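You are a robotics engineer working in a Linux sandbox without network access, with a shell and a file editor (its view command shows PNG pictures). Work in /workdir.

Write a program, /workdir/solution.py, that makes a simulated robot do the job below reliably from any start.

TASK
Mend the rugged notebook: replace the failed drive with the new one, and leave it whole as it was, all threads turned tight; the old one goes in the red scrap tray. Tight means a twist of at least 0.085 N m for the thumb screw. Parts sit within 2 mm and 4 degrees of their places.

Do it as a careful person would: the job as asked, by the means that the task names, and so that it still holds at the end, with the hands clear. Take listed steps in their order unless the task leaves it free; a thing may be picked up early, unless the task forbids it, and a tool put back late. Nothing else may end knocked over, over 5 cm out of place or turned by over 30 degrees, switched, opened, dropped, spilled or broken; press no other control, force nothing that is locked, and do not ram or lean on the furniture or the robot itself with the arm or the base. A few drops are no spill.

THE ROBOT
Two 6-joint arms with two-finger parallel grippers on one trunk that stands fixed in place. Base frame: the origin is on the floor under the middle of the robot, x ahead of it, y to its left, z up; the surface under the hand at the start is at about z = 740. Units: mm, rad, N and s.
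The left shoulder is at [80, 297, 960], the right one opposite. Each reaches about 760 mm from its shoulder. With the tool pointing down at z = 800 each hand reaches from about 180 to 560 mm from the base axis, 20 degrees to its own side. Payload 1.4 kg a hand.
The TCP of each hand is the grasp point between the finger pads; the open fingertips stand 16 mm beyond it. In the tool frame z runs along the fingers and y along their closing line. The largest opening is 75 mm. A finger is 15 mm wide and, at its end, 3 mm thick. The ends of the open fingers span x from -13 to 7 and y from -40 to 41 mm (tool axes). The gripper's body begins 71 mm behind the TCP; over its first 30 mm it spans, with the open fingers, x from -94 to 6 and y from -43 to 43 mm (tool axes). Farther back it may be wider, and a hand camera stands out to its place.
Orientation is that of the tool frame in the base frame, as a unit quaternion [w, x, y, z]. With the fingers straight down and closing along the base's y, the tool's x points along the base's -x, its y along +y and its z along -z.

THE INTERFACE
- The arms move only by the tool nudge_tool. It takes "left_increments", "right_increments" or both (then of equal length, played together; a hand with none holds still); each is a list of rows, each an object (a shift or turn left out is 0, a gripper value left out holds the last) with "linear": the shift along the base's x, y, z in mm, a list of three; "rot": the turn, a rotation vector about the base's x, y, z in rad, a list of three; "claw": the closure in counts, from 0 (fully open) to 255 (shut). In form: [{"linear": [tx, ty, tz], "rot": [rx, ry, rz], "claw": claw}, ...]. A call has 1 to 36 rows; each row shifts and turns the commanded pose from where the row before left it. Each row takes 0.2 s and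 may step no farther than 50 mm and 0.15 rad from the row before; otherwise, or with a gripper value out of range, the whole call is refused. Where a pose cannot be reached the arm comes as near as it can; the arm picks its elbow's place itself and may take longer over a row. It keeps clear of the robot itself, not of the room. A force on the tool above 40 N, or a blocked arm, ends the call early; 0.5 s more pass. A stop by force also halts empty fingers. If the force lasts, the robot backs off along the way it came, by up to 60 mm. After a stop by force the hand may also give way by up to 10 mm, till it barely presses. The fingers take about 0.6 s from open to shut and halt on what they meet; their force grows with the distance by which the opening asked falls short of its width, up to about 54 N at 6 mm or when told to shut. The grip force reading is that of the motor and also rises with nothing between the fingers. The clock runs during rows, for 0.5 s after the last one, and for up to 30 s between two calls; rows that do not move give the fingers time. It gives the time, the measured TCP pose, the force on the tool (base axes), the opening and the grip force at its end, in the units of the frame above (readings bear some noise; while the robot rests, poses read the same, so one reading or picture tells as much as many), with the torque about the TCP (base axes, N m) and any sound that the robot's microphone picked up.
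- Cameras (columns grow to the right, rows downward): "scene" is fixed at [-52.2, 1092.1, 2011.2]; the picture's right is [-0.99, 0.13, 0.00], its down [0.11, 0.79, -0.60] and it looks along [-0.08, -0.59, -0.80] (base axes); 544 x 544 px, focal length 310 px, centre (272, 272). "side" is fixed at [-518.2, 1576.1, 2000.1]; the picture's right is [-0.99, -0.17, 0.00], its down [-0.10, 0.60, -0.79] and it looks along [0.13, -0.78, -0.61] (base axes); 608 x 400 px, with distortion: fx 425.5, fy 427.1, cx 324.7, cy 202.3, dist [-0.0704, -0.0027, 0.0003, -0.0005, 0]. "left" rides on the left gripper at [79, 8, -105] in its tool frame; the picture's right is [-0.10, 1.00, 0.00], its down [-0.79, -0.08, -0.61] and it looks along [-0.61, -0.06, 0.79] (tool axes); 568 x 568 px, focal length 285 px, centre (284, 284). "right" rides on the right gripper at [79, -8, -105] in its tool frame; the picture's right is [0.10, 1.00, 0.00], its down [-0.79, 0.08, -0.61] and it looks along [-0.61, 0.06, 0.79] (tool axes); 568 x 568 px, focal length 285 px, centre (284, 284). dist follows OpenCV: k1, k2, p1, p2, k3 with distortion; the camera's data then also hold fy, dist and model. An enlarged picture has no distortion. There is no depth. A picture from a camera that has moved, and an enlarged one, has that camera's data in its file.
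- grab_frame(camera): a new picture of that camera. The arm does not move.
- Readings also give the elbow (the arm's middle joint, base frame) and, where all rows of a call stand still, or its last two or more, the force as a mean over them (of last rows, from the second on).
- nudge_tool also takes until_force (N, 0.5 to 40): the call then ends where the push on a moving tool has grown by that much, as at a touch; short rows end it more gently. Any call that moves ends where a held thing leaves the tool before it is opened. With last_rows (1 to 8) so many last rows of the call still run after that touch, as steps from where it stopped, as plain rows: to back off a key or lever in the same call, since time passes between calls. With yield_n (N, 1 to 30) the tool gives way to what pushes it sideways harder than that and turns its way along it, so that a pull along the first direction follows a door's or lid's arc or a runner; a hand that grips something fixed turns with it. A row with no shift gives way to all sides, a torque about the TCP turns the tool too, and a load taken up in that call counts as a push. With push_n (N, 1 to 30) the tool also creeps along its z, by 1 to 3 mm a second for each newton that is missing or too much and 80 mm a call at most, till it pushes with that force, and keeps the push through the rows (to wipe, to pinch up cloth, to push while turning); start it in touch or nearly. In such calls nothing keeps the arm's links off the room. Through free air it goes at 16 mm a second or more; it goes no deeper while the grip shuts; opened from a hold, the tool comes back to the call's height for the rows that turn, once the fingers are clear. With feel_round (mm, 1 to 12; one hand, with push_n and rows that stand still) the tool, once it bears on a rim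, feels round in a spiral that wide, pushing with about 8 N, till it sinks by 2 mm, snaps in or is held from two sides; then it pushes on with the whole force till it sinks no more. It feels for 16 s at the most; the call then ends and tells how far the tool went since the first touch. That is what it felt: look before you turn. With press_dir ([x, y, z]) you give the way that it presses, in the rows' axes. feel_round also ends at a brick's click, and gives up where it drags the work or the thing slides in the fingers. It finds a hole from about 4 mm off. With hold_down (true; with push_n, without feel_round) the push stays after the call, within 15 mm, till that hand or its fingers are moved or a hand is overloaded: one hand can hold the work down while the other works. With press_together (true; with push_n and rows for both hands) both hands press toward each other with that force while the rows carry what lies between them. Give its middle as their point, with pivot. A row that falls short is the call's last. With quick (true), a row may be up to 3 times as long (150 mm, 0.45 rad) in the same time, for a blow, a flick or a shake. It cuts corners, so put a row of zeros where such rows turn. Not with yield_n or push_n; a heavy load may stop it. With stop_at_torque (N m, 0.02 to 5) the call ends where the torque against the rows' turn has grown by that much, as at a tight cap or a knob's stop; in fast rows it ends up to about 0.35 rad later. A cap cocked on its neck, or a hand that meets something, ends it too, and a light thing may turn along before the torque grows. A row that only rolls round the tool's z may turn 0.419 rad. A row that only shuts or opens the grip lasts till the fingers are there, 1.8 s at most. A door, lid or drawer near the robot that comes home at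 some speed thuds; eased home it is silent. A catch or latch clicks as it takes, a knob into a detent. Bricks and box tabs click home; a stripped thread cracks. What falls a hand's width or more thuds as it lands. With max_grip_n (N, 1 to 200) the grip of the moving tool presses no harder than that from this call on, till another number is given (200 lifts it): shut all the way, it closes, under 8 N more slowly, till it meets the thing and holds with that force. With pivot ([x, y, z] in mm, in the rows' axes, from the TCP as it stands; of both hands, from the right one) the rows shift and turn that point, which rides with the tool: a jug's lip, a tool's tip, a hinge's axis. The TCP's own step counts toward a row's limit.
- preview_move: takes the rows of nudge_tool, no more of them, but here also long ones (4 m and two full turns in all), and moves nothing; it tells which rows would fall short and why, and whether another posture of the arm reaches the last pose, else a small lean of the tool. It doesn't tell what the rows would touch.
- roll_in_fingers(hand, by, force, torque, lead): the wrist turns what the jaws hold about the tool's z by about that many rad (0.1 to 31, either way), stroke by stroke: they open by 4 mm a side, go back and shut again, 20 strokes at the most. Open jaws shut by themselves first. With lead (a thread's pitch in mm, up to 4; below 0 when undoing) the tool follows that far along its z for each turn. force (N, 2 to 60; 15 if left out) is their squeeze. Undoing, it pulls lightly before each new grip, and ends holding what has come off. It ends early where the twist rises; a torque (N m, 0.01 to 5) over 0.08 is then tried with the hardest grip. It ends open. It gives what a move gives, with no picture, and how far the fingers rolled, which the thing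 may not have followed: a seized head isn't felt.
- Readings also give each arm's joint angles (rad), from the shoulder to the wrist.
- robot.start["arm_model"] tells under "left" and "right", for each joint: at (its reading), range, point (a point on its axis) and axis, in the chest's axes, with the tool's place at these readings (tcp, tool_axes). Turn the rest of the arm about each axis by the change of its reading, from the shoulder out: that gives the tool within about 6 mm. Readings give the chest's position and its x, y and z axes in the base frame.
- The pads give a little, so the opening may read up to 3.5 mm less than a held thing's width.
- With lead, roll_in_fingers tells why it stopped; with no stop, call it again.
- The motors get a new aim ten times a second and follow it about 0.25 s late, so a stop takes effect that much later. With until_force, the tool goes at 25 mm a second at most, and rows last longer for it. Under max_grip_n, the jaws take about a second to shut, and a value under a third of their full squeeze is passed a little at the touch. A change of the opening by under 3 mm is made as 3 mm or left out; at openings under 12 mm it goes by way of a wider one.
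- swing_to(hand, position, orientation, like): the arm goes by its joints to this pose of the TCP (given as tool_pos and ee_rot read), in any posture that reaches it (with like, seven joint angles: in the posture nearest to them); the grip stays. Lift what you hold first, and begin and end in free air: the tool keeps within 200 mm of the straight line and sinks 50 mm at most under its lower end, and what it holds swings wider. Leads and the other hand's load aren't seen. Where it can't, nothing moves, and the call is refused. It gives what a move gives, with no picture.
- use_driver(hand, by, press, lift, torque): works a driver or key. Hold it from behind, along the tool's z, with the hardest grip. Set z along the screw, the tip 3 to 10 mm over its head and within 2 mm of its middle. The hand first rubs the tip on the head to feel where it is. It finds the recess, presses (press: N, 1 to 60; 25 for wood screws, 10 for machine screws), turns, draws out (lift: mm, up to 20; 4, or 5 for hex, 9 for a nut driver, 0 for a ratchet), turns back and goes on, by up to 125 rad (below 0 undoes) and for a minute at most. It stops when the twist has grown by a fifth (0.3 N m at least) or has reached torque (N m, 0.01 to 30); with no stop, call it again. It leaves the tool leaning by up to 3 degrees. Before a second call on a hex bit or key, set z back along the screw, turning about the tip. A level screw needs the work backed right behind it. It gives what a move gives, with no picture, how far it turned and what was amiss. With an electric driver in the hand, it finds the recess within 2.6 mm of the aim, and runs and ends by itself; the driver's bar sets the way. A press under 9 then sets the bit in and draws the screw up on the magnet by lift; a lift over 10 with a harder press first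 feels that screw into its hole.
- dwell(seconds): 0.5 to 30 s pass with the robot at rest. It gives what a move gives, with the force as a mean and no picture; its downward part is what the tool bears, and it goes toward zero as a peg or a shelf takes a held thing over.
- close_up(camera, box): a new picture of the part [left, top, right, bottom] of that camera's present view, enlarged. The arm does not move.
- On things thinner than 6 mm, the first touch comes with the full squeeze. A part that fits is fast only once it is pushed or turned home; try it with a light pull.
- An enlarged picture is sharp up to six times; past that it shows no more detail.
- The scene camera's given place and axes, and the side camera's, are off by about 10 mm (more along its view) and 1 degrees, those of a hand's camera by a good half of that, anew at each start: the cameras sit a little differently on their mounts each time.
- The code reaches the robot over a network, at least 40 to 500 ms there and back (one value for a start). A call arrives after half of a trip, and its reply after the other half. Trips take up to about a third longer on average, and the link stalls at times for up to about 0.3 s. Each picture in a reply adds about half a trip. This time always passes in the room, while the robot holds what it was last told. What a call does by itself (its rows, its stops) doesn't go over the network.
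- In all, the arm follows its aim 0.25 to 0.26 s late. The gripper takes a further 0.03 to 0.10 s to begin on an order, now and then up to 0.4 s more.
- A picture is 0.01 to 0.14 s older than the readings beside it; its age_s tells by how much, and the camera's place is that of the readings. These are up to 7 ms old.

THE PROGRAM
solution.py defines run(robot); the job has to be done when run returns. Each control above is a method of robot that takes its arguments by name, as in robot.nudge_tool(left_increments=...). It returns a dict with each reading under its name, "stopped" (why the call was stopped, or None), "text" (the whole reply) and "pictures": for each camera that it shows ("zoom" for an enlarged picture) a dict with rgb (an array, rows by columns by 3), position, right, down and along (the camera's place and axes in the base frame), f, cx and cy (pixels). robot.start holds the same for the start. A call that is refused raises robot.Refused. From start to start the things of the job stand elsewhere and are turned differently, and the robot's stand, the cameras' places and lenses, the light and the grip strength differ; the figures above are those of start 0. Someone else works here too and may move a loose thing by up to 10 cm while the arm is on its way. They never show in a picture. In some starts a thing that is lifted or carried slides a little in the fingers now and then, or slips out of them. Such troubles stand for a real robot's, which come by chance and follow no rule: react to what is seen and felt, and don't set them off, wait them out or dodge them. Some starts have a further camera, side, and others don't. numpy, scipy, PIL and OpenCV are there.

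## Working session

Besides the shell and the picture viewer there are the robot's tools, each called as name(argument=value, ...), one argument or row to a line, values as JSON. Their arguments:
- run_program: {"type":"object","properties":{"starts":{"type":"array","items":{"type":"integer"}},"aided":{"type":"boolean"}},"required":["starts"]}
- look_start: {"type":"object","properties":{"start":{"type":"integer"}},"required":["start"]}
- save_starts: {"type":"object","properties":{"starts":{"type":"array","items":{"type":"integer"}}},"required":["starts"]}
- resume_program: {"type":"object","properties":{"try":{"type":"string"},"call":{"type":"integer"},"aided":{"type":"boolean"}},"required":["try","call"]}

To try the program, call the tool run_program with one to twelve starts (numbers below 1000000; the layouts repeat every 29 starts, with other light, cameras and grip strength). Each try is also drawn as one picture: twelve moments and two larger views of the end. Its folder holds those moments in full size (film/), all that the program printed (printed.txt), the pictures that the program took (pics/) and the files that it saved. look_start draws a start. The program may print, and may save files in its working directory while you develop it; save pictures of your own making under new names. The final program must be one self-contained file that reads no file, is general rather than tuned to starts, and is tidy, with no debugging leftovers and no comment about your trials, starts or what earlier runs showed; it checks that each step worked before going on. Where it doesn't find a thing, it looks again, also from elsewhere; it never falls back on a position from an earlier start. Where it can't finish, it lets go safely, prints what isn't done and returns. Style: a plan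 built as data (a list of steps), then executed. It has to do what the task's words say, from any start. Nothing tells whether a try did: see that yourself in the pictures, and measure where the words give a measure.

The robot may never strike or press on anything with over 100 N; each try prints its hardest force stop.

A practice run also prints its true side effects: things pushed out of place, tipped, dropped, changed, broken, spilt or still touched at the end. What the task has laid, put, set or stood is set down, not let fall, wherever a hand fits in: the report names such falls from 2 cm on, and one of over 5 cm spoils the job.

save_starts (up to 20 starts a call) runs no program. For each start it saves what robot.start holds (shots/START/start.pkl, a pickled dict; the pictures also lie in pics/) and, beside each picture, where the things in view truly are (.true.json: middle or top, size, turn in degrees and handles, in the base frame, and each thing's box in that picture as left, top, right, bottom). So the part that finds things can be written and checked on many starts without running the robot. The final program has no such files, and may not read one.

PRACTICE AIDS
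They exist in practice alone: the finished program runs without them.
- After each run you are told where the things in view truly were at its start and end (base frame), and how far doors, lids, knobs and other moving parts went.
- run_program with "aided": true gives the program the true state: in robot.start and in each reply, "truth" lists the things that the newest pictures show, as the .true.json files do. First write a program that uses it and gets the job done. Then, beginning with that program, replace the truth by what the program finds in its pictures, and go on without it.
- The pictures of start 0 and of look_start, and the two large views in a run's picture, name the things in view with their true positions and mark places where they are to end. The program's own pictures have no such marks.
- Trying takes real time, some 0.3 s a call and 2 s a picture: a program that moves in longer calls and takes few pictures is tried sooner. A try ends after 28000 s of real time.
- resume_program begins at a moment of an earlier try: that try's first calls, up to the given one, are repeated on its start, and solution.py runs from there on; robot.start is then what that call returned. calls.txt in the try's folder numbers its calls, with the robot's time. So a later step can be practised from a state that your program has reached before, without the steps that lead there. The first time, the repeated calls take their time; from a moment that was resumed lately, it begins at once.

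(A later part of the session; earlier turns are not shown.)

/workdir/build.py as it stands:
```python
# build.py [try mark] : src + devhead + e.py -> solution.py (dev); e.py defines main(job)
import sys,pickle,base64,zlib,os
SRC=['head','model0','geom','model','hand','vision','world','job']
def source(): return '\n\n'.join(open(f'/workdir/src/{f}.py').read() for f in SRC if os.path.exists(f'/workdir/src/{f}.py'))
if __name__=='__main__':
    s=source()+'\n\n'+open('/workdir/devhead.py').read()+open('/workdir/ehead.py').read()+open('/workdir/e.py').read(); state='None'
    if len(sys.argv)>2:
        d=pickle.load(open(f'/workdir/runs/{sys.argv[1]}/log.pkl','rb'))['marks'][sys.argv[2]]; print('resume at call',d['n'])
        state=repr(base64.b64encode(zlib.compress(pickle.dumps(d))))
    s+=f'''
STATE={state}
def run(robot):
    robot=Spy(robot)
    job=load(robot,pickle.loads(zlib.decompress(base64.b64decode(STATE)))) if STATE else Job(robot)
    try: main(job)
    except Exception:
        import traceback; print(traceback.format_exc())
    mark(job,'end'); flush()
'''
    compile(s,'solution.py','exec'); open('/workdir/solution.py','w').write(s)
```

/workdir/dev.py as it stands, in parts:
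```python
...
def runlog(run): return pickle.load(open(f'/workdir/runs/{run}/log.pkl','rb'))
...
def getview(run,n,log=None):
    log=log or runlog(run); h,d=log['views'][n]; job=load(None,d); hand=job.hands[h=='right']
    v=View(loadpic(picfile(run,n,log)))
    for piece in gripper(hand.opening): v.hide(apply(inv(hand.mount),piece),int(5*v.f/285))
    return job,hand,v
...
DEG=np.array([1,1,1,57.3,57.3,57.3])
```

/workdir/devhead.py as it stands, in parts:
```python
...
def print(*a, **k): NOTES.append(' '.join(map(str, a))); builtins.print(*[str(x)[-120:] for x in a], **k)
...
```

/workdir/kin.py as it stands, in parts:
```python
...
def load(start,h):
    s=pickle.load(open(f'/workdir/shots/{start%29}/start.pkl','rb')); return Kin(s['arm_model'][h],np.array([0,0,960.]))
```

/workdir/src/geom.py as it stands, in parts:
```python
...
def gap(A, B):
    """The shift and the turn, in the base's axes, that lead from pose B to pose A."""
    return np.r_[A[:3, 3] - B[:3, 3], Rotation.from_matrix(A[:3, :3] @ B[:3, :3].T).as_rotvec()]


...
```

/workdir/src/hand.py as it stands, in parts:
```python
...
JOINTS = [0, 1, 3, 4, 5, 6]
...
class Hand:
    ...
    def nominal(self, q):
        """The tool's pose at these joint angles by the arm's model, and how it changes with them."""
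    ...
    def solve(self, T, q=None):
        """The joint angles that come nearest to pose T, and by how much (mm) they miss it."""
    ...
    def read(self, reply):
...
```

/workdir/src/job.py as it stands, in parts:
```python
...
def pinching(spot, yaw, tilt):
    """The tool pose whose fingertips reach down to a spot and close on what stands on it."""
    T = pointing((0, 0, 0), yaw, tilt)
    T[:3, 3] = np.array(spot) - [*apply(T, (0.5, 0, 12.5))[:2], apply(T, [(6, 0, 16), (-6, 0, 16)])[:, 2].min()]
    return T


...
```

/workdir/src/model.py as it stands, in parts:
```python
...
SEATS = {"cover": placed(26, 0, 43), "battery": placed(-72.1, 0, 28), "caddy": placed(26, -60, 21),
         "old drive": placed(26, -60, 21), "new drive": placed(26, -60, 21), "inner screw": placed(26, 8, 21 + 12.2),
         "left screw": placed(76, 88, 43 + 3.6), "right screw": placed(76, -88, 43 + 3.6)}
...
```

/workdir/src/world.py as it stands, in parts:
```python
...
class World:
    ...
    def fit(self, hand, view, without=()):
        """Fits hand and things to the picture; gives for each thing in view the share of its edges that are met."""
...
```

run_program(
  starts=[38,46,30,40,32,50,42,36],
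  aided=true,
)

```text
start 38: the program ran to its end; ended at 1195 s after 466 calls; force stops 0; side effects: wl drive is still touched; picture: runs/044_start38/film.png
truly, at the start (base frame, mm): service cover middle [511.0, 115.0, 789.0], turned -90.0 degrees; drive middle [347.0, -133.0, 750.0], turned -144.0 degrees; clip-in battery middle [423.0, 115.0, 782.0], turned -90.0 degrees; thumb screw middle [561.0, 203.0, 786.0], turned -90.0 degrees; thumb screw middle [561.0, 27.0, 786.0], turned -90.0 degrees; red scrap tray top [563.0, -167.0, 744.0], turned -93.0 degrees; screw block middle [460.0, -150.0, 748.0], turned -90.0 degrees; white precision screwdriver middle [330.0, 645.0, 747.0], turned -178.0 degrees; blue precision screwdriver middle [372.0, 645.0, 747.0], turned 4.0 degrees; red precision screwdriver middle [422.0, 645.0, 747.0], turned 4.0 degrees; red scrap tray middle [563.0, -167.0, 752.0], turned -93.0 degrees; steel thumb nut middle [331.0, -415.0, 757.0], turned 90.0 degrees; cooler clip middle [379.0, -415.0, 762.0], turned -90.0 degrees; yellow precision screwdriver middle [471.0, 645.0, 747.0], turned 2.0 degrees; green precision screwdriver middle [319.0, 780.0, 747.0], turned -5.0 degrees; steel thumb nut middle [331.0, -461.0, 757.0], turned 90.0 degrees
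truly, at the end (base frame, mm): steel caddy middle [358.0, 455.0, 754.0], turned -90.0 degrees; service cover middle [432.0, 441.0, 746.0], turned 0.0 degrees; drive middle [345.0, -130.0, 780.0], turned -144.0 degrees; clip-in battery middle [426.0, 330.0, 754.0], turned 0.0 degrees; thumb screw middle [460.0, -189.0, 756.0], turned -156.0 degrees; thumb screw middle [459.0, -109.0, 756.0], turned -154.0 degrees; thumb screw middle [459.0, -150.0, 756.0], turned 177.0 degrees; failed drive middle [564.0, -167.0, 754.0], turned -93.0 degrees; red scrap tray top [563.0, -167.0, 744.0], turned -93.0 degrees; screw block middle [460.0, -150.0, 748.0], turned -90.0 degrees; red scrap tray middle [563.0, -167.0, 752.0], turned -93.0 degrees; steel thumb nut middle [331.0, -415.0, 757.0], turned 90.0 degrees; cooler clip middle [379.0, -415.0, 762.0], turned -90.0 degrees; cooler clip middle [379.0, -460.0, 762.0], turned -90.0 degrees; steel thumb nut middle [331.0, -461.0, 757.0], turned 90.0 degrees; steel thumb nut middle [331.0, -507.0, 757.0], turned 90.0 degrees
the left hand doesn't reach that far
the left hand doesn't reach that far
the left hand doesn't reach that far
the left hand doesn't reach that far
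the left hand doesn't reach that far
      ~~~~^^^^^^^^^^^^^^^^^^^^^^^^^
  File "solution.py", line 1583, in step
    assert ok
           ^^
AssertionError

start 46: the program ran to its end; ended at 1323 s after 508 calls; force stops 0; side effects: wl laptop is still touched; wl cover is still touched; picture: runs/044_start46/film.png
truly, at the start (base frame, mm): service cover middle [561.0, 215.0, 789.0], turned -90.0 degrees; drive middle [395.0, -127.0, 750.0], turned -45.0 degrees; clip-in battery middle [473.0, 215.0, 782.0], turned -90.0 degrees; thumb screw middle [611.0, 303.0, 786.0], turned -90.0 degrees; thumb screw middle [611.0, 127.0, 786.0], turned -90.0 degrees; red scrap tray top [668.0, -93.0, 744.0], turned -88.0 degrees; rugged notebook middle [535.0, 215.0, 771.0], turned -90.0 degrees; screw block middle [510.0, -50.0, 748.0], turned -90.0 degrees; steel thumb nut middle [381.0, -315.0, 757.0], turned 90.0 degrees; cooler clip middle [429.0, -315.0, 762.0], turned -90.0 degrees; steel thumb nut middle [381.0, -361.0, 757.0], turned 90.0 degrees; cooler clip middle [429.0, -360.0, 762.0], turned -90.0 degrees; parts block middle [405.0, -385.0, 746.0], turned -90.0 degrees; beeper middle [429.0, -405.0, 754.0], turned -90.0 degrees; red scrap tray middle [668.0, -93.0, 752.0], turned -88.0 degrees; mainboard middle [585.0, -395.0, 769.0], turned -90.0 degrees
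truly, at the end (base frame, mm): service cover middle [561.0, 216.0, 789.0], turned -90.0 degrees; drive middle [395.0, -127.0, 750.0], turned -45.0 degrees; clip-in battery middle [488.0, 442.0, 754.0], turned -1.0 degrees; thumb screw middle [506.0, -92.0, 756.0], turned 125.0 degrees; thumb screw middle [612.0, 127.0, 791.0], turned 69.0 degrees; red scrap tray top [668.0, -93.0, 744.0], turned -88.0 degrees; rugged notebook middle [535.0, 215.0, 771.0], turned -90.0 degrees; screw block middle [507.0, -52.0, 748.0], turned -92.0 degrees; red scrap tray middle [668.0, -93.0, 752.0], turned -88.0 degrees; notebook leaflet middle [782.0, 265.0, 873.0], turned -91.0 degrees; steel thumb nut middle [381.0, -407.0, 757.0], turned 90.0 degrees; steel thumb nut middle [381.0, -453.0, 757.0], turned 90.0 degrees; steel thumb nut middle [381.0, -361.0, 757.0], turned 90.0 degrees; beeper middle [429.0, -405.0, 754.0], turned -90.0 degrees; parts block middle [405.0, -385.0, 746.0], turned -90.0 degrees; cooler clip middle [429.0, -360.0, 762.0], turned -90.0 degrees
stopped in row 13 (left hand): the held thing left the tool; the commanded pose is now the measured one
the fingers have missed the left screw
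the left screw doesn't stand upright in the fingers
stopped in row 1 (left hand): the held thing left the tool; the commanded pose is now the measured one
the fingers have missed the right screw
the left hand has fallen short
the fingers have missed the right screw
the fingers have missed the right screw
      ~~~~^^^^^^^^^^^^^^^^^^^^^^^^^
  File "solution.py", line 1583, in step
    assert ok
           ^^
AssertionError

start 30: the program ran to its end; ended at 2198 s after 849 calls; force stops 0; side effects: none; picture: runs/044_start30/film.png
truly, at the start (base frame, mm): service cover middle [461.0, 165.0, 789.0], turned -90.0 degrees; drive middle [290.0, -130.0, 750.0], turned -110.0 degrees; clip-in battery middle [373.0, 165.0, 782.0], turned -90.0 degrees; thumb screw middle [511.0, 253.0, 786.0], turned -90.0 degrees; thumb screw middle [511.0, 77.0, 786.0], turned -90.0 degrees; red scrap tray top [548.0, -148.0, 744.0], turned -107.0 degrees; screw block middle [410.0, -100.0, 748.0], turned -90.0 degrees; rugged notebook middle [435.0, 165.0, 771.0], turned -90.0 degrees; red scrap tray middle [548.0, -148.0, 752.0], turned -107.0 degrees; cooler clip middle [329.0, -365.0, 762.0], turned -90.0 degrees; steel thumb nut middle [281.0, -365.0, 757.0], turned 90.0 degrees; parts block middle [305.0, -435.0, 746.0], turned -90.0 degrees; notebook leaflet middle [678.0, 206.0, 873.0], turned -90.0 degrees; mainboard middle [485.0, -445.0, 769.0], turned -90.0 degrees
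truly, at the end (base frame, mm): service cover middle [460.0, 166.0, 789.0], turned -90.0 degrees; drive middle [461.0, 105.0, 771.0], turned -90.0 degrees; clip-in battery middle [373.0, 165.0, 782.0], turned -90.0 degrees; thumb screw middle [511.0, 77.0, 786.0], turned -174.0 degrees; failed drive middle [537.0, -159.0, 754.0], turned -107.0 degrees; red scrap tray top [548.0, -148.0, 744.0], turned -107.0 degrees; cooler clip middle [329.0, -410.0, 762.0], turned -90.0 degrees; steel thumb nut middle [281.0, -411.0, 757.0], turned 90.0 degrees; steel thumb nut middle [281.0, -457.0, 757.0], turned 90.0 degrees; beeper middle [329.0, -455.0, 754.0], turned -90.0 degrees; cooler clip middle [329.0, -365.0, 762.0], turned -90.0 degrees; steel thumb nut middle [281.0, -365.0, 757.0], turned 90.0 degrees; parts block middle [305.0, -435.0, 746.0], turned -90.0 degrees; steel thumb nut middle [281.0, -503.0, 757.0], turned 90.0 degrees; processor pad middle [300.0, -585.0, 746.0], turned -90.0 degrees; mainboard middle [485.0, -445.0, 769.0], turned -90.0 degrees
stopped in row 15 (left hand): the held thing left the tool; the commanded pose is now the measured one
the left hand has fallen short

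start 40: the program ran to its end; ended at 532 s after 214 calls; force stops 0; side effects: none; picture: runs/044_start40/film.png
truly, at the start (base frame, mm): service cover middle [511.0, 215.0, 789.0], turned -90.0 degrees; drive middle [354.0, -87.0, 750.0], turned 37.0 degrees; clip-in battery middle [423.0, 215.0, 782.0], turned -90.0 degrees; thumb screw middle [561.0, 303.0, 786.0], turned -90.0 degrees; thumb screw middle [561.0, 127.0, 786.0], turned -90.0 degrees; red scrap tray top [578.0, -58.0, 744.0], turned -100.0 degrees; screw block middle [460.0, -50.0, 748.0], turned -90.0 degrees; rugged notebook middle [485.0, 215.0, 771.0], turned -90.0 degrees; steel thumb nut middle [331.0, -315.0, 757.0], turned 90.0 degrees; cooler clip middle [379.0, -315.0, 762.0], turned -90.0 degrees; red scrap tray middle [578.0, -58.0, 752.0], turned -100.0 degrees; steel thumb nut middle [331.0, -361.0, 757.0], turned 90.0 degrees; cooler clip middle [379.0, -360.0, 762.0], turned -90.0 degrees; parts block middle [355.0, -385.0, 746.0], turned -90.0 degrees; notebook leaflet middle [730.0, 266.0, 873.0], turned -87.0 degrees
truly, at the end (base frame, mm): service cover middle [511.0, 215.0, 789.0], turned -90.0 degrees; drive middle [354.0, -87.0, 750.0], turned 37.0 degrees; clip-in battery middle [428.0, 442.0, 754.0], turned 0.0 degrees; thumb screw middle [460.0, -10.0, 756.0], turned -168.0 degrees; thumb screw middle [562.0, 127.0, 788.0], turned -170.0 degrees; red scrap tray top [578.0, -58.0, 744.0], turned -100.0 degrees; rugged notebook middle [486.0, 215.0, 771.0], turned -90.0 degrees; red scrap tray middle [578.0, -58.0, 752.0], turned -100.0 degrees; screw block middle [460.0, -50.0, 748.0], turned -90.0 degrees; steel thumb nut middle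 [331.0, -407.0, 757.0], turned 90.0 degrees; steel thumb nut middle [331.0, -453.0, 757.0], turned 90.0 degrees; steel thumb nut middle [331.0, -361.0, 757.0], turned 90.0 degrees; beeper middle [379.0, -405.0, 754.0], turned -90.0 degrees; cooler clip middle [379.0, -360.0, 762.0], turned -90.0 degrees; notebook leaflet middle [730.0, 266.0, 873.0], turned -87.0 degrees; parts block middle [355.0, -385.0, 746.0], turned -90.0 degrees
the left hand has fallen short
the fingers have missed the right screw
the left hand has fallen short
the left hand has fallen short
the left hand has fallen short
      ~~~~^^^^^^^^^^^^^^^^^^^^^^^^^
  File "solution.py", line 1583, in step
    assert ok
           ^^
AssertionError

start 32: the program ran to its end; ended at 2883 s after 1060 calls; force stops 1, the hardest at 55 N; side effects: wl cover is still touched; picture: runs/044_start32/film.png
truly, at the start (base frame, mm): service cover middle [511.0, 165.0, 789.0], turned -90.0 degrees; drive middle [346.0, -85.0, 750.0], turned -114.0 degrees; clip-in battery middle [423.0, 165.0, 782.0], turned -90.0 degrees; thumb screw middle [561.0, 253.0, 786.0], turned -90.0 degrees; thumb screw middle [561.0, 77.0, 786.0], turned -90.0 degrees; red scrap tray top [561.0, -163.0, 744.0], turned -86.0 degrees; screw block middle [460.0, -100.0, 748.0], turned -90.0 degrees; rugged notebook middle [485.0, 165.0, 771.0], turned -90.0 degrees; steel thumb nut middle [331.0, -365.0, 757.0], turned 90.0 degrees; cooler clip middle [379.0, -365.0, 762.0], turned -90.0 degrees; red scrap tray middle [561.0, -163.0, 752.0], turned -86.0 degrees; steel thumb nut middle [331.0, -411.0, 757.0], turned 90.0 degrees; cooler clip middle [379.0, -410.0, 762.0], turned -90.0 degrees; parts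 block middle [355.0, -435.0, 746.0], turned -90.0 degrees; mainboard middle [535.0, -445.0, 769.0], turned -90.0 degrees
truly, at the end (base frame, mm): service cover middle [511.0, 165.0, 789.0], turned -90.0 degrees; drive middle [511.0, 106.0, 771.0], turned -90.0 degrees; clip-in battery middle [422.0, 382.0, 754.0], turned 0.0 degrees; thumb screw middle [561.0, 254.0, 786.0], turned -147.0 degrees; thumb screw middle [561.0, 78.0, 786.0], turned -149.0 degrees; failed drive middle [562.0, -165.0, 754.0], turned 93.0 degrees; red scrap tray top [561.0, -163.0, 744.0], turned -86.0 degrees; rugged notebook middle [485.0, 166.0, 771.0], turned -90.0 degrees; notebook leaflet middle [724.0, 187.0, 873.0], turned -89.0 degrees; steel thumb nut middle [331.0, -411.0, 757.0], turned 90.0 degrees; cooler clip middle [379.0, -410.0, 762.0], turned -90.0 degrees; steel thumb nut middle [331.0, -457.0, 757.0], turned 90.0 degrees; screw block middle [457.0, -98.0, 748.0], turned -90.0 degrees; steel thumb nut middle [331.0, -365.0, 757.0], turned 90.0 degrees; cooler clip middle [379.0, -365.0, 762.0], turned -90.0 degrees; beeper middle [379.0, -455.0, 754.0], turned -90.0 degrees
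the fingers have missed the right screw
 on the tool passed its limit at 55 N (the readings are from after the stop); the commanded pose is now the measured one
the fingers have missed the left screw
the fingers have missed the left screw
the left hand has fallen short
the fingers have missed the left screw
the left hand has fallen short
the fingers have missed the right screw
the left hand has fallen short
the fingers have missed the right screw
the fingers have missed the right screw
      ~~~~^^^^^^^^^^^^^^^^^^^^^^^^^
  File "solution.py", line 1583, in step
    assert ok
           ^^
AssertionError

start 50: the program ran to its end; ended at 2788 s after 1103 calls; force stops 0; side effects: none; picture: runs/044_start50/film.png
truly, at the start (base frame, mm): service cover middle [511.0, 115.0, 789.0], turned -90.0 degrees; drive middle [326.0, -132.0, 750.0], turned 58.0 degrees; clip-in battery middle [423.0, 115.0, 782.0], turned -90.0 degrees; thumb screw middle [561.0, 203.0, 786.0], turned -90.0 degrees; thumb screw middle [561.0, 27.0, 786.0], turned -90.0 degrees; red scrap tray top [575.0, -196.0, 744.0], turned -107.0 degrees; screw block middle [460.0, -150.0, 748.0], turned -90.0 degrees; rugged notebook middle [485.0, 115.0, 771.0], turned -90.0 degrees; red scrap tray middle [575.0, -196.0, 752.0], turned -107.0 degrees
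truly, at the end (base frame, mm): service cover middle [511.0, 115.0, 789.0], turned -90.0 degrees; drive middle [511.0, 55.0, 771.0], turned -90.0 degrees; clip-in battery middle [423.0, 115.0, 782.0], turned -90.0 degrees; thumb screw middle [561.0, 27.0, 786.0], turned -48.0 degrees; failed drive middle [574.0, -195.0, 754.0], turned -107.0 degrees; red scrap tray top [575.0, -196.0, 744.0], turned -107.0 degrees; steel thumb nut middle [331.0, -415.0, 757.0], turned 90.0 degrees; steel thumb nut middle [331.0, -461.0, 757.0], turned 90.0 degrees; cooler clip middle [379.0, -415.0, 762.0], turned -90.0 degrees; cooler clip middle [379.0, -460.0, 762.0], turned -90.0 degrees; steel thumb nut middle [331.0, -507.0, 757.0], turned 90.0 degrees; parts block middle [355.0, -485.0, 746.0], turned -90.0 degrees; beeper middle [379.0, -505.0, 754.0], turned -90.0 degrees; steel thumb nut middle [331.0, -553.0, 757.0], turned 90.0 degrees; white precision screwdriver middle [330.0, 645.0, 747.0], turned -178.0 degrees; blue precision screwdriver middle [372.0, 645.0, 747.0], turned 4.0 degrees
the fingers have missed the right screw
the left hand has fallen short
the left hand has fallen short
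the fingers have missed the right screw

start 42: the program ran to its end; ended at 1236 s after 454 calls; force stops 0; side effects: none; picture: runs/044_start42/film.png
truly, at the start (base frame, mm): service cover middle [411.0, 215.0, 789.0], turned -90.0 degrees; drive middle [237.0, -125.0, 750.0], turned 110.0 degrees; clip-in battery middle [323.0, 215.0, 782.0], turned -90.0 degrees; thumb screw middle [461.0, 303.0, 786.0], turned -90.0 degrees; thumb screw middle [461.0, 127.0, 786.0], turned -90.0 degrees; red scrap tray top [474.0, -65.0, 744.0], turned -86.0 degrees; rugged notebook middle [385.0, 215.0, 771.0], turned -90.0 degrees; screw block middle [360.0, -50.0, 748.0], turned -90.0 degrees; notebook leaflet middle [616.0, 317.0, 873.0], turned -90.0 degrees; red scrap tray middle [474.0, -65.0, 752.0], turned -86.0 degrees; cooler clip middle [279.0, -315.0, 762.0], turned -90.0 degrees; steel thumb nut middle [231.0, -315.0, 757.0], turned 90.0 degrees; cooler clip middle [279.0, -360.0, 762.0], turned -90.0 degrees; parts block middle [255.0, -385.0, 746.0], turned -90.0 degrees; mainboard middle [435.0, -395.0, 769.0], turned -90.0 degrees
truly, at the end (base frame, mm): steel caddy middle [400.0, 568.0, 754.0], turned -90.0 degrees; service cover middle [326.0, 555.0, 746.0], turned 0.0 degrees; drive middle [237.0, -125.0, 750.0], turned 110.0 degrees; clip-in battery middle [332.0, 441.0, 754.0], turned 0.0 degrees; thumb screw middle [359.0, -90.0, 756.0], turned -158.0 degrees; thumb screw middle [360.0, -10.0, 756.0], turned -175.0 degrees; thumb screw middle [361.0, -51.0, 756.0], turned -147.0 degrees; failed drive middle [473.0, -66.0, 754.0], turned -85.0 degrees; red scrap tray top [474.0, -65.0, 744.0], turned -86.0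 degrees; screw block middle [360.0, -50.0, 748.0], turned -90.0 degrees; rugged notebook middle [385.0, 215.0, 771.0], turned -90.0 degrees; red scrap tray middle [474.0, -65.0, 752.0], turned -86.0 degrees; cooler clip middle [279.0, -315.0, 762.0], turned -90.0 degrees; steel thumb nut middle [231.0, -315.0, 757.0], turned 90.0 degrees; notebook leaflet middle [616.0, 317.0, 873.0], turned -90.0 degrees; red precision screwdriver middle [322.0, 745.0, 747.0], turned 4.0 degrees
I find no way for the new drive
I find no way for the new drive
I find no way for the new drive
I find no way for the new drive
I find no way for the new drive
      ~~~~^^^^^^^^^^^^^^^^^^^^^^^^^
  File "solution.py", line 1583, in step
    assert ok
           ^^
AssertionError

start 36: the program ran to its end; ended at 2095 s after 823 calls; force stops 0; side effects: none; picture: runs/044_start36/film.png
truly, at the start (base frame, mm): service cover middle [461.0, 165.0, 789.0], turned -90.0 degrees; drive middle [293.0, -140.0, 750.0], turned -137.0 degrees; clip-in battery middle [373.0, 165.0, 782.0], turned -90.0 degrees; thumb screw middle [511.0, 77.0, 786.0], turned -90.0 degrees; red scrap tray top [523.0, -142.0, 744.0], turned -91.0 degrees; rugged notebook middle [435.0, 165.0, 771.0], turned -90.0 degrees; screw block middle [410.0, -100.0, 748.0], turned -90.0 degrees; red scrap tray middle [523.0, -142.0, 752.0], turned -91.0 degrees; cooler clip middle [329.0, -365.0, 762.0], turned -90.0 degrees; notebook leaflet middle [689.0, 113.0, 873.0], turned -91.0 degrees; parts block middle [305.0, -435.0, 746.0], turned -90.0 degrees
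truly, at the end (base frame, mm): service cover middle [461.0, 166.0, 789.0], turned -90.0 degrees; drive middle [461.0, 105.0, 771.0], turned -90.0 degrees; clip-in battery middle [373.0, 165.0, 782.0], turned -90.0 degrees; thumb screw middle [511.0, 78.0, 786.0], turned 168.0 degrees; failed drive middle [508.0, -155.0, 754.0], turned -91.0 degrees; red scrap tray top [523.0, -142.0, 744.0], turned -91.0 degrees; cooler clip middle [329.0, -410.0, 762.0], turned -90.0 degrees; cooler clip middle [329.0, -365.0, 762.0], turned -90.0 degrees; steel thumb nut middle [281.0, -411.0, 757.0], turned 90.0 degrees; beeper middle [329.0, -455.0, 754.0], turned -90.0 degrees; steel thumb nut middle [281.0, -457.0, 757.0], turned 90.0 degrees; steel thumb nut middle [281.0, -365.0, 757.0], turned 90.0 degrees; parts block middle [305.0, -435.0, 746.0], turned -90.0 degrees; steel thumb nut middle [281.0, -503.0, 757.0], turned 90.0 degrees; mainboard middle [485.0, -445.0, 769.0], turned -90.0 degrees; processor pad middle [300.0, -585.0, 746.0], turned -90.0 degrees
stopped in row 7 (left hand): the held thing left the tool; the commanded pose is now the measured one
```

```bash
cd /workdir && awk '{ if (match($0,/^\[[0-9]+\]/)) c=substr($0,2,RLENGTH-2)+0; if (c>=150) print }' runs/044_start40/notes.txt | sed "s/thumb screw/S/g" | cut -c1-170 | head -90
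```

```text
[154] look notebook:0.95 cover:1.00 block:0.82 left screw:1.00
[154]   offset [ 0.71 -0.21  0.01  0.   -0.   -0.04] 0.01
[154] #### done 4 put it in the block cpu 5.40 time 399.60 [('service cover', [511.0, 215.0, 789.0], -90.0, 0), ('drive', [354.0, -87.0, 750.0], 37.0, 0), ('clip-in batte
[154] == mark 4
[154] stroke 0.35 -1.73 1.17
[157] look notebook:0.62 cover:0.88 battery:1.00 right screw:1.00
[159] look notebook:0.31 cover:0.95 right screw:1.00
[159]   loosened notebook:0.37 cover:0.95 right screw:1.00
[159]   without cover:0.94 right screw:1.00
[161] look notebook:0.88 cover:0.87 block:1.00 right screw:1.00
[161]   screw [  0.07  -0.03  -0.18   0.3   -0.82 -19.15] [('S', [460.0, -10.0, 756.0], -168.0, 0), ('S', [561.0, 127.0, 786.0], -90.0, 0)]
[171]   turn 0.00 200 12.30 -0.03 [-0.92  0.28 -1.7 ]
[172]      back [-0.86 -0.08 -0.86]
[173]   turn 0.32 22 12.60 0.02 [1.98 0.32 1.84]
[174]      back [-0.07 -0.92 -0.15]
[175]   turn 0.65 22 12.90 -0.01 [ 0.78 -0.79  2.24]
[176] EXTRA left hand out of reach, approached as far as the arm can:row 3 (row 3: the arm can't take that pose from this posture; short by 11.0 mm and 0.262 rad)
the left hand has fallen short
[176] == mark trouble176
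[182] stroke 0.45 -1.74 1.06
[185] look notebook:0.50 cover:0.63 battery:0.96 right screw:0.87
[185]   loosened notebook:0.67 cover:0.63 battery:1.00 right screw:0.82
[187] look notebook:0.71 cover:0.44 right screw:1.00
[187]   without notebook:0.71 right screw:1.00
[189] look notebook:0.90 cover:0.88 block:0.92 right screw:0.95
[189]   screw [  0.06  -0.14   0.62   0.46  -0.75 -19.26] [('S', [460.0, -10.0, 756.0], -168.0, 0), ('S', [561.0, 127.0, 787.0], -19.0, 0)]
[191]    short [1.16 0.74 2.45] [ 4.5 -1.7 -0.3]
[193]   turn 0.62 200 12.30 -0.02 [ 0.55 -0.39 -0.56]
[194] EXTRA left hand out of reach, approached as far as the arm can:row 1 (row 1: the arm can't take that pose from this posture; short by 0.0 mm and 0.052 rad)
[194] blocked [  -92.91   306.3   -607.74   686.48  -585.85 -1734.52]
[194]      back [-4.69 -5.27  0.41]
[194]    short [-4.69 -5.27  0.1 ] [ 0.2  0.  -0.4]
[195] EXTRA left hand out of reach, approached as far as the arm can:row 12 (row 12: joint 4 at its end (1 is at the shoulder); short by 2.0 mm and 0.105 rad)
[196] blocked [ -154.39   263.93  -524.12   492.49  -821.71 -2401.46]
[196]    short [-16.9  -16.48  -2.38] [ 2.72 -3.32  3.12]
[197] EXTRA left hand out of reach, approached as far as the arm can:row 8 (row 8: joint 4, 6 at its end (1 is at the shoulder); short by 3.0 mm and 0.14 rad)
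[199] blocked [  -99.67   353.63  -708.33   740.94  -454.93 -1525.45]
[200] EXTRA left hand out of reach, approached as far as the arm can:row 10 (row 10: joint 4 at its end (1 is at the shoulder); short by 3.0 mm and 0.244 rad)
[200]   turn 0.93 22 0.00 0.02 [-13.19  -5.38  -2.03]
the fingers have missed the right screw
[200] == mark trouble200
[202] EXTRA left hand out of reach, approached as far as the arm can:row 1 (row 1: joint 4, 6 at its end (1 is at the shoulder); short by 3.0 mm and 0.07 rad)
[204] EXTRA left hand out of reach, approached as far as the arm can:row 1 (row 1: joint 4, 6 at its end (1 is at the shoulder); short by 8.0 mm and 0.052 rad)
the left hand has fallen short
[204] == mark trouble204
[209] EXTRA left hand out of reach, approached as far as the arm can:row 4 (row 4: joint 4, 6 at its end (1 is at the shoulder); short by 11.0 mm and 0.0 rad)
the left hand has fallen short
[209] == mark trouble209
[214] EXTRA left hand out of reach, approached as far as the arm can:row 4 (row 4: joint 4, 6 at its end (1 is at the shoulder); short by 11.0 mm and 0.0 rad)
the left hand has fallen short
[214] == mark trouble214
[214] #### FAILED 5 undo the cover's right screw cpu 10.18 time 532.40 [('service cover', [511.0, 215.0, 789.0], -90.0, 0), ('drive', [354.0, -87.0, 750.0], 37.0, 0), ('c
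[214] == mark 5
Traceback (most recent call last):
  File "solution.py", line 1593, in run
    try: main(job)
         ~~~~^^^^^
  File "solution.py", line 1587, in main
    steps(job,0); step(job,'fin','finish',Job.finish)
    ~~~~~^^^^^^^
  File "solution.py", line 1585, in steps
    for k,(text,action,*args) in list(enumerate(PLAN))[first:stop]: step(job,k,text,action,*args)
                                                                    ~~~~^^^^^^^^^^^^^^^^^^^^^^^^^
  File "solution.py", line 1583, in step
    assert ok
           ^^
AssertionError

[214] == mark end
```

```bash
cd /workdir && export OMP_NUM_THREADS=1; cat > jq.py <<'E'
exec(open("/workdir/dev.py").read())
L=runlog(sys.argv[1]); a,b=map(int,sys.argv[2:4])
for n,k,kw,r in L['log']:
    if a<=n<=b and k=='nudge_tool':
        h='left' if 'left_increments' in kw else 'right'; rows=kw[h+'_increments']
        print(n,h[0],len(rows),np.array(r[h+'_joint angles'])[JOINTS],r[h+'_tool_pos'],r[h+'_opening'],np.array(r[h+'_contact_force']),{x:y for x,y in kw.items() if 'incr' not in x})
        if str(n) in sys.argv[4:]:
            for row in rows: print('     ',*[np.array(v) for v in row.values()])
            print(r['text'][:500])
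E
python jq.py 044_start40 171 204 176 194; python - <<'E'
exec(open("/workdir/dev.py").read())
L=runlog('044_start40'); job=load(None,L['marks']['4']); print(job.left.limits)
E
```

```text
171 l 17 [0.35 0.96 1.11 0.7  1.69 0.36] [558.1, 121.4, 807.8] 12.3 [-4.5  2.7  0.7] {'max_grip_n': 200, 'quick': False}
172 l 10 [ 0.3   1.18  0.67  1.2   1.21 -1.4 ] [562.6, 126.0, 807.1] 26.4 [-5.9  0.7 -0.9] {'quick': True}
173 l 14 [0.38 1.36 0.28 1.44 1.94 1.57] [569.0, 115.1, 810.3] 12.6 [-1.7  0.2  2.3] {'max_grip_n': 22, 'quick': True}
174 l 14 [ 0.3   1.2   0.62  1.23  1.22 -1.39] [563.8, 124.7, 808.1] 26.7 [-8.2  1.4 -0.6] {'quick': True}
175 l 14 [0.38 1.3  0.4  1.38 1.93 1.57] [567.1, 114.3, 811.1] 12.9 [-3.4  2.5  1.8] {'max_grip_n': 22, 'quick': True}
176 l 14 [0.38 1.29 0.43 1.35 1.93 1.57] [567.4, 114.2, 808.7] 25.8 [ 3.9 -1.7  2. ] {'quick': True}
      166
      166
      [ 7.43  4.17 24.35] [-0.02 -0.05 -0.26]
      [-1.71  1.42  0.97] [ 0.01 -0.01 -0.26]
      [-1.13  1.12  0.61] [ 0.01 -0.01 -0.26]
      [-0.73  0.95  0.34] [ 0.01 -0.01 -0.26]
      [-0.41  0.86  0.12] [ 0.01 -0.01 -0.26]
      [-0.12  0.8  -0.07] [ 0.01 -0.01 -0.26]
      [ -2.62   1.64 -11.83] [ 0.02  0.02 -0.26]
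      [ 0.35  0.62 -0.47] [ 0.01 -0.   -0.26]
      [ 0.64  0.38 -0.7 ] [ 0.01 -0.   -0.26]
      [ 1.07 -0.1  -1.01] [ 0.01 -0.01 -0.26]
      [ 1.85 -1.1  -2.04] [ 0.01 -0.01 -0.26]
      [0 0 0]
time_s: 453.2
left_tool_pos: [567.4, 114.2, 808.7]
left_ee_rot: [0.165, -0.552, 0.813, 0.076]
left_contact_force: [3.9, -1.7, 2.0]
left_torque: [-0.03, 0.03, -0.01]
left_opening: 25.8
left_grasp_force: 0.1
left_joint angles: [0.384, 1.293, 0.0, 0.433, 1.354, 1.932, 1.566]
left_elbow: [313.9, 197.0, 1031.9]
left hand out of reach, approached as far as the arm can: row 3 (row 3: the arm can't take that pose from this posture; short by 11.0 mm and 0.262 rad)
right_tool_pos: [315.2, -424.0, 980.2]
r
177 l 2 [0.38 1.29 0.43 1.35 1.93 1.57] [567.4, 114.2, 808.7] 25.8 [ 4.  -1.2  2.9] {}
178 l 1 [0.38 1.28 0.45 1.34 1.93 1.57] [567.1, 114.5, 808.9] 25.8 [ 6.3 -3.   1.6] {}
179 l 3 [0.38 1.28 0.45 1.36 1.93 1.56] [564.9, 115.4, 809.1] 38.7 [ 0.1 -0.1  0.1] {'max_grip_n': 200}
180 l 5 [0.38 1.24 0.42 1.42 1.93 1.56] [561.8, 117.3, 837.4] 38.7 [ 3.9 -0.7  0.2] {}
181 l 8 [0.38 1.17 0.5  1.41 1.93 1.55] [557.6, 119.7, 854.6] 74.7 [ 2.6 -0.4 -0.9] {}
182 r 2 [-0.43  0.01  1.8   1.13  1.49 -0.41] [315.2, -424.0, 980.2] 0.0 [-1.8  1.  -0.6] {}
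183 l 8 [0.41 1.16 0.59 1.27 2.03 1.49] [566.4, 115.0, 835.6] 74.7 [ 2.7 -2.1  0. ] {}
184 l 7 [0.41 1.16 0.62 1.26 2.03 1.49] [561.1, 116.1, 828.5] 49.8 [-1.9  1.4 -0.5] {}
186 l 9 [0.33 0.82 1.3  0.54 1.55 0.04] [556.2, 127.1, 830.8] 49.8 [ 1.9 -0.9 -0.9] {'quick': True}
188 l 9 [ 0.27  1.19  0.56  1.3   1.11 -1.42] [563.0, 123.8, 832.9] 49.8 [-8.6  1.6 -1.6] {'quick': True}
190 l 3 [ 0.26  1.21  0.54  1.32  1.11 -1.43] [564.4, 127.8, 827.6] 49.8 [-4.6  1.5 -0.1] {}
191 l 8 [ 0.26  1.17  0.69  1.19  1.11 -1.43] [564.6, 128.8, 811.1] 25.8 [ 4.5 -1.7 -0.3] {}
192 l 4 [ 0.27  1.17  0.69  1.19  1.11 -1.43] [563.8, 126.6, 809.6] 25.8 [ 5.4 -0.5  0.4] {}
193 l 10 [0.36 0.85 1.32 0.49 1.7  0.31] [557.3, 122.0, 810.6] 12.3 [-4.1  2.2  1.2] {'max_grip_n': 200, 'quick': True}
194 l 10 [0.36 0.85 1.32 0.49 1.7  0.31] [558.1, 122.7, 811.6] 26.4 [ 0.2  0.  -0.4] {'quick': True}
      166
      166
      [13.07  3.2  22.88] [-0.02 -0.06 -0.24]
      [-1.13  1.27 -8.23] [ 0.02  0.01 -0.24]
      [0.46 0.8  0.09] [ 0.01 -0.   -0.24]
      [ 0.6   0.78 -0.36] [ 0.01 -0.   -0.24]
      [ 0.77  0.65 -0.84] [ 0.01 -0.01 -0.24]
      [ 1.1   0.22 -1.37] [ 0.01 -0.01 -0.24]
      [ 1.99 -1.   -2.72] [ 0.01 -0.01 -0.24]
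      [0 0 0]
time_s: 486.6
left_tool_pos: [558.1, 122.7, 811.6]
left_ee_rot: [0.245, 0.009, 0.969, -0.019]
left_contact_force: [0.2, 0.0, -0.4]
left_torque: [0.0, -0.01, 0.0]
left_opening: 26.4
left_grasp_force: 0.0
left_joint angles: [0.358, 0.852, 0.0, 1.323, 0.487, 1.7, 0.307]
left_elbow: [264.9, 224.2, 1134.1]
left hand out of reach, approached as far as the arm can: row 1 (row 1: the arm can't take that pose from this posture; short by 0.0 mm and 0.052 rad)
right_tool_pos: [315.2, -424.1, 980.2]
right_e
195 l 36 [0.43 1.29 0.44 1.46 2.   2.01] [557.9, 108.9, 812.4] 26.4 [-4.5  1.   0.9] {}
196 l 31 [0.42 0.89 1.24 0.68 1.94 0.97] [545.3, 111.6, 808.5] 26.4 [ 2.1 -2.8  4.7] {}
197 l 36 [0.43 1.25 0.52 1.46 1.97 2.04] [542.8, 107.7, 807.3] 25.8 [-10.2   3.2   2.8] {}
198 l 36 [0.39 0.81 1.4  0.48 1.7  0.39] [535.4, 107.5, 808.2] 26.1 [-2.8 -2.4  7.6] {}
199 l 19 [0.36 0.81 1.42 0.43 1.57 0.1 ] [538.3, 112.7, 808.2] 26.1 [-2.9 -2.2  7.1] {}
200 l 14 [0.43 1.28 0.48 1.46 2.01 1.97] [549.0, 110.9, 805.9] 0.0 [-7.5  2.9  4.9] {'max_grip_n': 22, 'quick': True}
201 l 2 [0.43 1.28 0.48 1.46 2.01 1.97] [549.0, 110.9, 805.9] 0.0 [-7.1  3.4  4.9] {}
202 l 3 [0.43 1.28 0.47 1.46 2.   2.03] [551.8, 109.6, 806.5] 0.0 [-7.7  3.4  3. ] {}
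203 l 3 [0.43 1.28 0.47 1.46 1.98 2.03] [550.0, 106.8, 806.6] 12.3 [-13.8   4.3   5.8] {'max_grip_n': 200}
204 l 5 [0.43 1.28 0.47 1.46 1.98 2.03] [550.1, 107.0, 806.8] 12.3 [-8.6  1.6  5.8] {}
[[-2.55  2.99]
 [-1.51  2.03]
 [ 0.48  3.02]
 [-1.51  1.51]
 [ 0.06  3.08]
 [-2.03  2.03]]
```

```bash
cd /workdir && export OMP_NUM_THREADS=1; python jq.py 044_start40 155 170; python - <<'E'
exec(open("/workdir/dev.py").read())
run='044_start40'; L=runlog(run); job,h,v=getview(run,161,L); job.fit(h,v)
seat=job.notebook.at@SEATS['right screw']
for yaw in (-1.73,-0.3,1.17):
    for z in (1,20): print(yaw,z,*h.solve(seat@pinching((0,0,z),yaw,0.35)))
print(h.error[:18], h.friction*1e3, h.weight)
for s in L['short']:
    if 140<s[0]<200: print(s[0],f'{s[2]:.0f}',s[3],s[4]*DEG,s[5]*1e3,f'{s[6]:.1f}')
for n,k,kw,r in L['log']:
    if n in (156,158,160,172,173): 
        q=np.array(r['left_joint angles'])[JOINTS]; h.read(r); print(n,gap(h.read_pose,h.nominal(q)[0])*DEG,h.motors-q)
E
```

```text
155 l 28 [0.37 1.2  0.53 1.36 1.93 1.57] [561.4, 123.7, 833.0] 75.0 [ 5.6 -2.4  0.1] {}
156 l 7 [0.37 1.19 0.53 1.36 1.93 1.56] [561.3, 121.9, 835.3] 50.1 [-1.3  0.1 -1.2] {}
158 l 9 [0.34 0.92 1.08 0.74 1.58 0.08] [559.4, 123.1, 833.2] 50.1 [ 4.6 -1.8 -1.4] {'quick': True}
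160 l 9 [ 0.3   1.2   0.55  1.31  1.22 -1.4 ] [562.8, 128.2, 828.2] 50.1 [-5.2  1.  -0.2] {'quick': True}
162 l 3 [ 0.3   1.2   0.52  1.32  1.21 -1.4 ] [566.9, 124.2, 834.8] 50.1 [-0.1 -0.1  0. ] {}
163 l 3 [ 0.3   1.21  0.54  1.31  1.21 -1.4 ] [561.0, 124.1, 823.7] 50.1 [3.  1.2 1.1] {}
164 l 3 [ 0.3   1.21  0.52  1.32  1.21 -1.4 ] [565.5, 122.0, 831.7] 50.1 [-1.6  0.8 -0.9] {}
165 l 3 [ 0.3   1.2   0.51  1.33  1.2  -1.4 ] [562.7, 122.3, 836.3] 50.1 [-3.1  1.6 -0.7] {}
166 l 3 [ 0.3   1.2   0.51  1.32  1.21 -1.4 ] [566.2, 122.7, 835.1] 50.1 [-0.6  0.3  1. ] {}
167 l 3 [ 0.31  1.23  0.5   1.33  1.21 -1.4 ] [562.7, 122.1, 826.2] 50.1 [-5.5  2.3  0.2] {}
168 l 3 [ 0.31  1.23  0.49  1.33  1.22 -1.4 ] [565.7, 121.7, 826.8] 50.1 [-2.3  2.   0. ] {}
169 l 3 [ 0.3   1.23  0.47  1.34  1.21 -1.39] [564.6, 121.1, 830.0] 50.1 [ 2.6 -0.6  0.2] {}
170 l 8 [ 0.3   1.19  0.64  1.22  1.21 -1.4 ] [563.9, 125.0, 808.6] 26.1 [ 5.8 -1.2 -0.4] {}
-1.73 1 [ 0.3   1.19  0.65  1.21  1.22 -1.39] 0.0003774936506481583
-1.73 20 [ 0.3   1.2   0.55  1.3   1.22 -1.39] 0.0006369899693904115
-0.3 1 [0.33 0.95 1.13 0.67 1.58 0.06] 0.0013017151315085562
-0.3 20 [0.33 0.93 1.09 0.72 1.58 0.06] 0.0016276506471496234
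1.17 1 [0.37 1.23 0.55 1.29 1.93 1.57] 0.0004458137469341254
1.17 20 [0.37 1.23 0.48 1.36 1.93 1.57] 1.1348340117256515
[-0.    0.01 -0.01  0.05  0.   -0.01  4.16  0.81 -1.74 -0.    0.01  0.02  0.45  0.27 -1.54 -0.   -0.   -0.  ] [ 3.53 16.13  7.43  4.96  4.87  4.93] 0.0
141 0 [0. 0. 0. 1. 0. 0.] [-0.42  0.33 -0.06  0.08  0.1   0.  ] [ 3.62 16.89  6.82  4.37  4.95  5.32] 0.2
145 1 [ 1.  1. -1.  1.  1.  1.] [-0.04 -0.63  1.04 -0.12 -0.02 -0.03] [ 3.62 16.89  6.84  4.41  4.95  5.32] 0.2
152 1 [ 0. -1. -1.  1.  0.  0.] [ 0.28 -0.22  1.97 -0.07 -0.09 -0.  ] [ 3.67 16.76  7.09  4.46  4.87  5.35] 0.0
153 0 [ 0. -1. -1.  1.  0.  0.] [ 0.29 -0.23  0.83 -0.06 -0.07  0.  ] [ 3.67 17.07  7.22  4.53  4.87  5.34] 0.0
155 3 [-1. -1.  1. -1.  1.  1.] [ 0.04 -1.28  0.38 -0.35 -0.2  -0.24] [ 3.67 17.14  7.28  4.54  4.88  5.33] 0.0
156 5 [ 0. -1.  1. -1. -1. -1.] [-0.34 -0.68 -1.97 -0.29 -0.05  0.07] [ 3.45 17.1   7.    4.76  4.76  5.27] 0.0
158 3 [-1. -1.  1. -1. -1. -1.] [-0.09  0.95  0.71  0.09 -0.38  0.15] [ 3.45 16.95  7.07  4.95  5.02  4.94] 0.0
160 2 [-1.  1. -1.  1. -1. -1.] [ 0.5  -0.13  2.86 -0.12 -0.43  0.  ] [ 3.52 17.09  7.08  5.    4.87  4.91] 0.0
162 1 [ 0.  0.  0. -1. -1. -1.] [ 3.75 -1.48  0.34 -0.38 -0.85  0.08] [ 3.53 16.13  7.43  4.96  4.87  4.93] 0.0
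163 6 [1. 1. 1. 0. 1. 1.] [ 4.06 -2.12  4.24 -0.3  -0.98  0.08] [ 3.53 16.12  7.44  5.01  4.89  4.93] 0.0
164 4 [ 1. -1. -1. -1.  1.  1.] [-1.71  0.41 -3.35  0.21  0.41  0.14] [ 3.71 15.22  6.47  4.79  4.84  5.23] 0.0
165 2 [ 0.  0.  0.  1. -1.  1.] [ 3.27 -0.48  0.15 -0.06 -0.8  -0.08] [ 3.72 14.04  5.6   4.37  4.91  5.44] 0.0
166 7 [ 0.  1.  0. -1.  1. -1.] [-1.9   0.54 -6.84  0.23  0.82  0.08] [ 3.68 14.03  5.56  4.31  4.75  5.27] 0.0
167 3 [ 1.  1.  1. -1.  1.  1.] [ 1.    0.26  1.7  -0.06 -0.42  0.03] [ 3.68 14.61  5.5   4.54  4.73  5.25] 0.0
168 0 [ 0.  0.  0. -1.  1.  0.] [-0.17 -0.25  0.02 -0.08  0.05 -0.01] [ 3.62 14.26  5.5   4.6   4.77  5.19] 0.0
169 4 [ 0.  0.  0.  1. -1.  1.] [ 3.04 -0.15  0.1   0.04 -0.77 -0.17] [ 3.61 14.26  5.5   4.6   4.73  5.19] 0.0
170 3 [ 0. -1.  1. -1.  1. -1.] [-0.11  0.89 -0.45  0.25 -0.15 -0.06] [ 3.56 14.26  5.5   4.55  4.46  5.  ] 0.0
172 1 [-1.  1. -1.  1. -1. -1.] [ 1.07 -0.12  0.88  0.13 -0.04  0.06] [ 3.6  14.18  5.55  4.59  4.62  5.21] 0.0
174 1 [-1.  1. -1.  1. -1. -1.] [-0.09  1.17  0.17 -0.29 -0.12 -0.12] [ 3.63 14.05  5.7   4.57  4.57  5.19] 0.0
180 0 [ 0. -1.  1.  1.  0. -1.] [ 0.93 -0.37 -3.36 -0.15 -0.36  0.11] [ 3.65 14.01  5.73  4.56  4.58  5.21] 0.0
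181 18 [ 0. -1.  1.  1.  0. -1.] [ 2.47 -0.99  7.52 -0.36 -0.9   0.02] [ 3.65 13.97  5.73  4.56  4.58  5.21] 0.0
183 6 [ 1. -1.  1. -1.  1. -1.] [-2.62 -0.12 -2.65  0.2   0.6  -0.05] [ 3.65 14.1   5.61  4.53  4.58  5.2 ] 0.0
184 7 [1. 1. 1. 1. 0. 1.] [ 2.66 -0.78  4.13 -0.23 -0.53 -0.  ] [ 3.66 14.02  5.5   3.5   4.58  5.2 ] 0.0
186 18 [-1. -1.  1. -1. -1. -1.] [ 0.65  1.14  2.42  0.55 -1.09  0.06] [ 3.66 11.94  5.5   3.5   4.58  5.3 ] 0.0
188 5 [-1.  1. -1.  1. -1. -1.] [-0.1   1.31 -1.05 -0.1  -0.34  0.28] [ 3.78 12.44  5.56  3.97  3.77  5.64] 0.0
190 3 [-1.  1.  1. -1.  1. -1.] [ 0.05 -0.32  0.14  0.18 -0.36 -0.01] [ 4.01 12.62  5.66  3.69  3.77  5.68] 0.0
191 5 [ 0. -1.  1. -1.  1.  0.] [-0.81  0.97 -2.54  0.23 -0.09  0.02] [ 4.01 12.49  5.5   3.95  4.12  5.73] 0.0
192 3 [ 1. -1.  1. -1.  1.  0.] [-1.49 -0.97 -1.02  0.12 -0.04 -0.17] [ 4.02 11.65  5.69  4.07  4.33  5.73] 0.0
194 5182 [-1.  1. -1.  1. -1. -1.] [-22.41  33.62 -24.96  27.06  27.15 -97.58] [ 4.49 11.46  5.85  4.04  4.38  5.78] 0.0
196 3684 [-1.  1. -1.  1. -1. -1.] [ -72.02   29.18  -32.63   22.56   58.34 -128.  ] [ 4.49 11.46  5.85  4.04  4.38  5.78] 0.0
199 880 [-1.  1. -1.  1. -1. -1.] [ 19.22  38.03 -14.72  24.15  14.35 -83.82] [ 4.49 11.46  5.85  4.04  4.38  5.78] 0.0
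156 [ 0.32  0.08 -0.26  0.06 -0.07  0.05] [-0.  0. -0. -0.  0.  0.]
158 [ 0.19  0.41 -0.19  0.02  0.03  0.04] [-0.  0. -0. -0.  0. -0.]
160 [ 0.32 -0.19  0.42 -0.03 -0.12  0.  ] [ 0. -0. -0. -0. -0. -0.]
172 [-0.02  0.21  0.4  -0.03 -0.07  0.03] [-0. -0.  0.  0.  0.  0.]
173 [-0.07  0.23  0.27 -0.1   0.08 -0.02] [-0. -0.  0.  0.  0. -0.]
```

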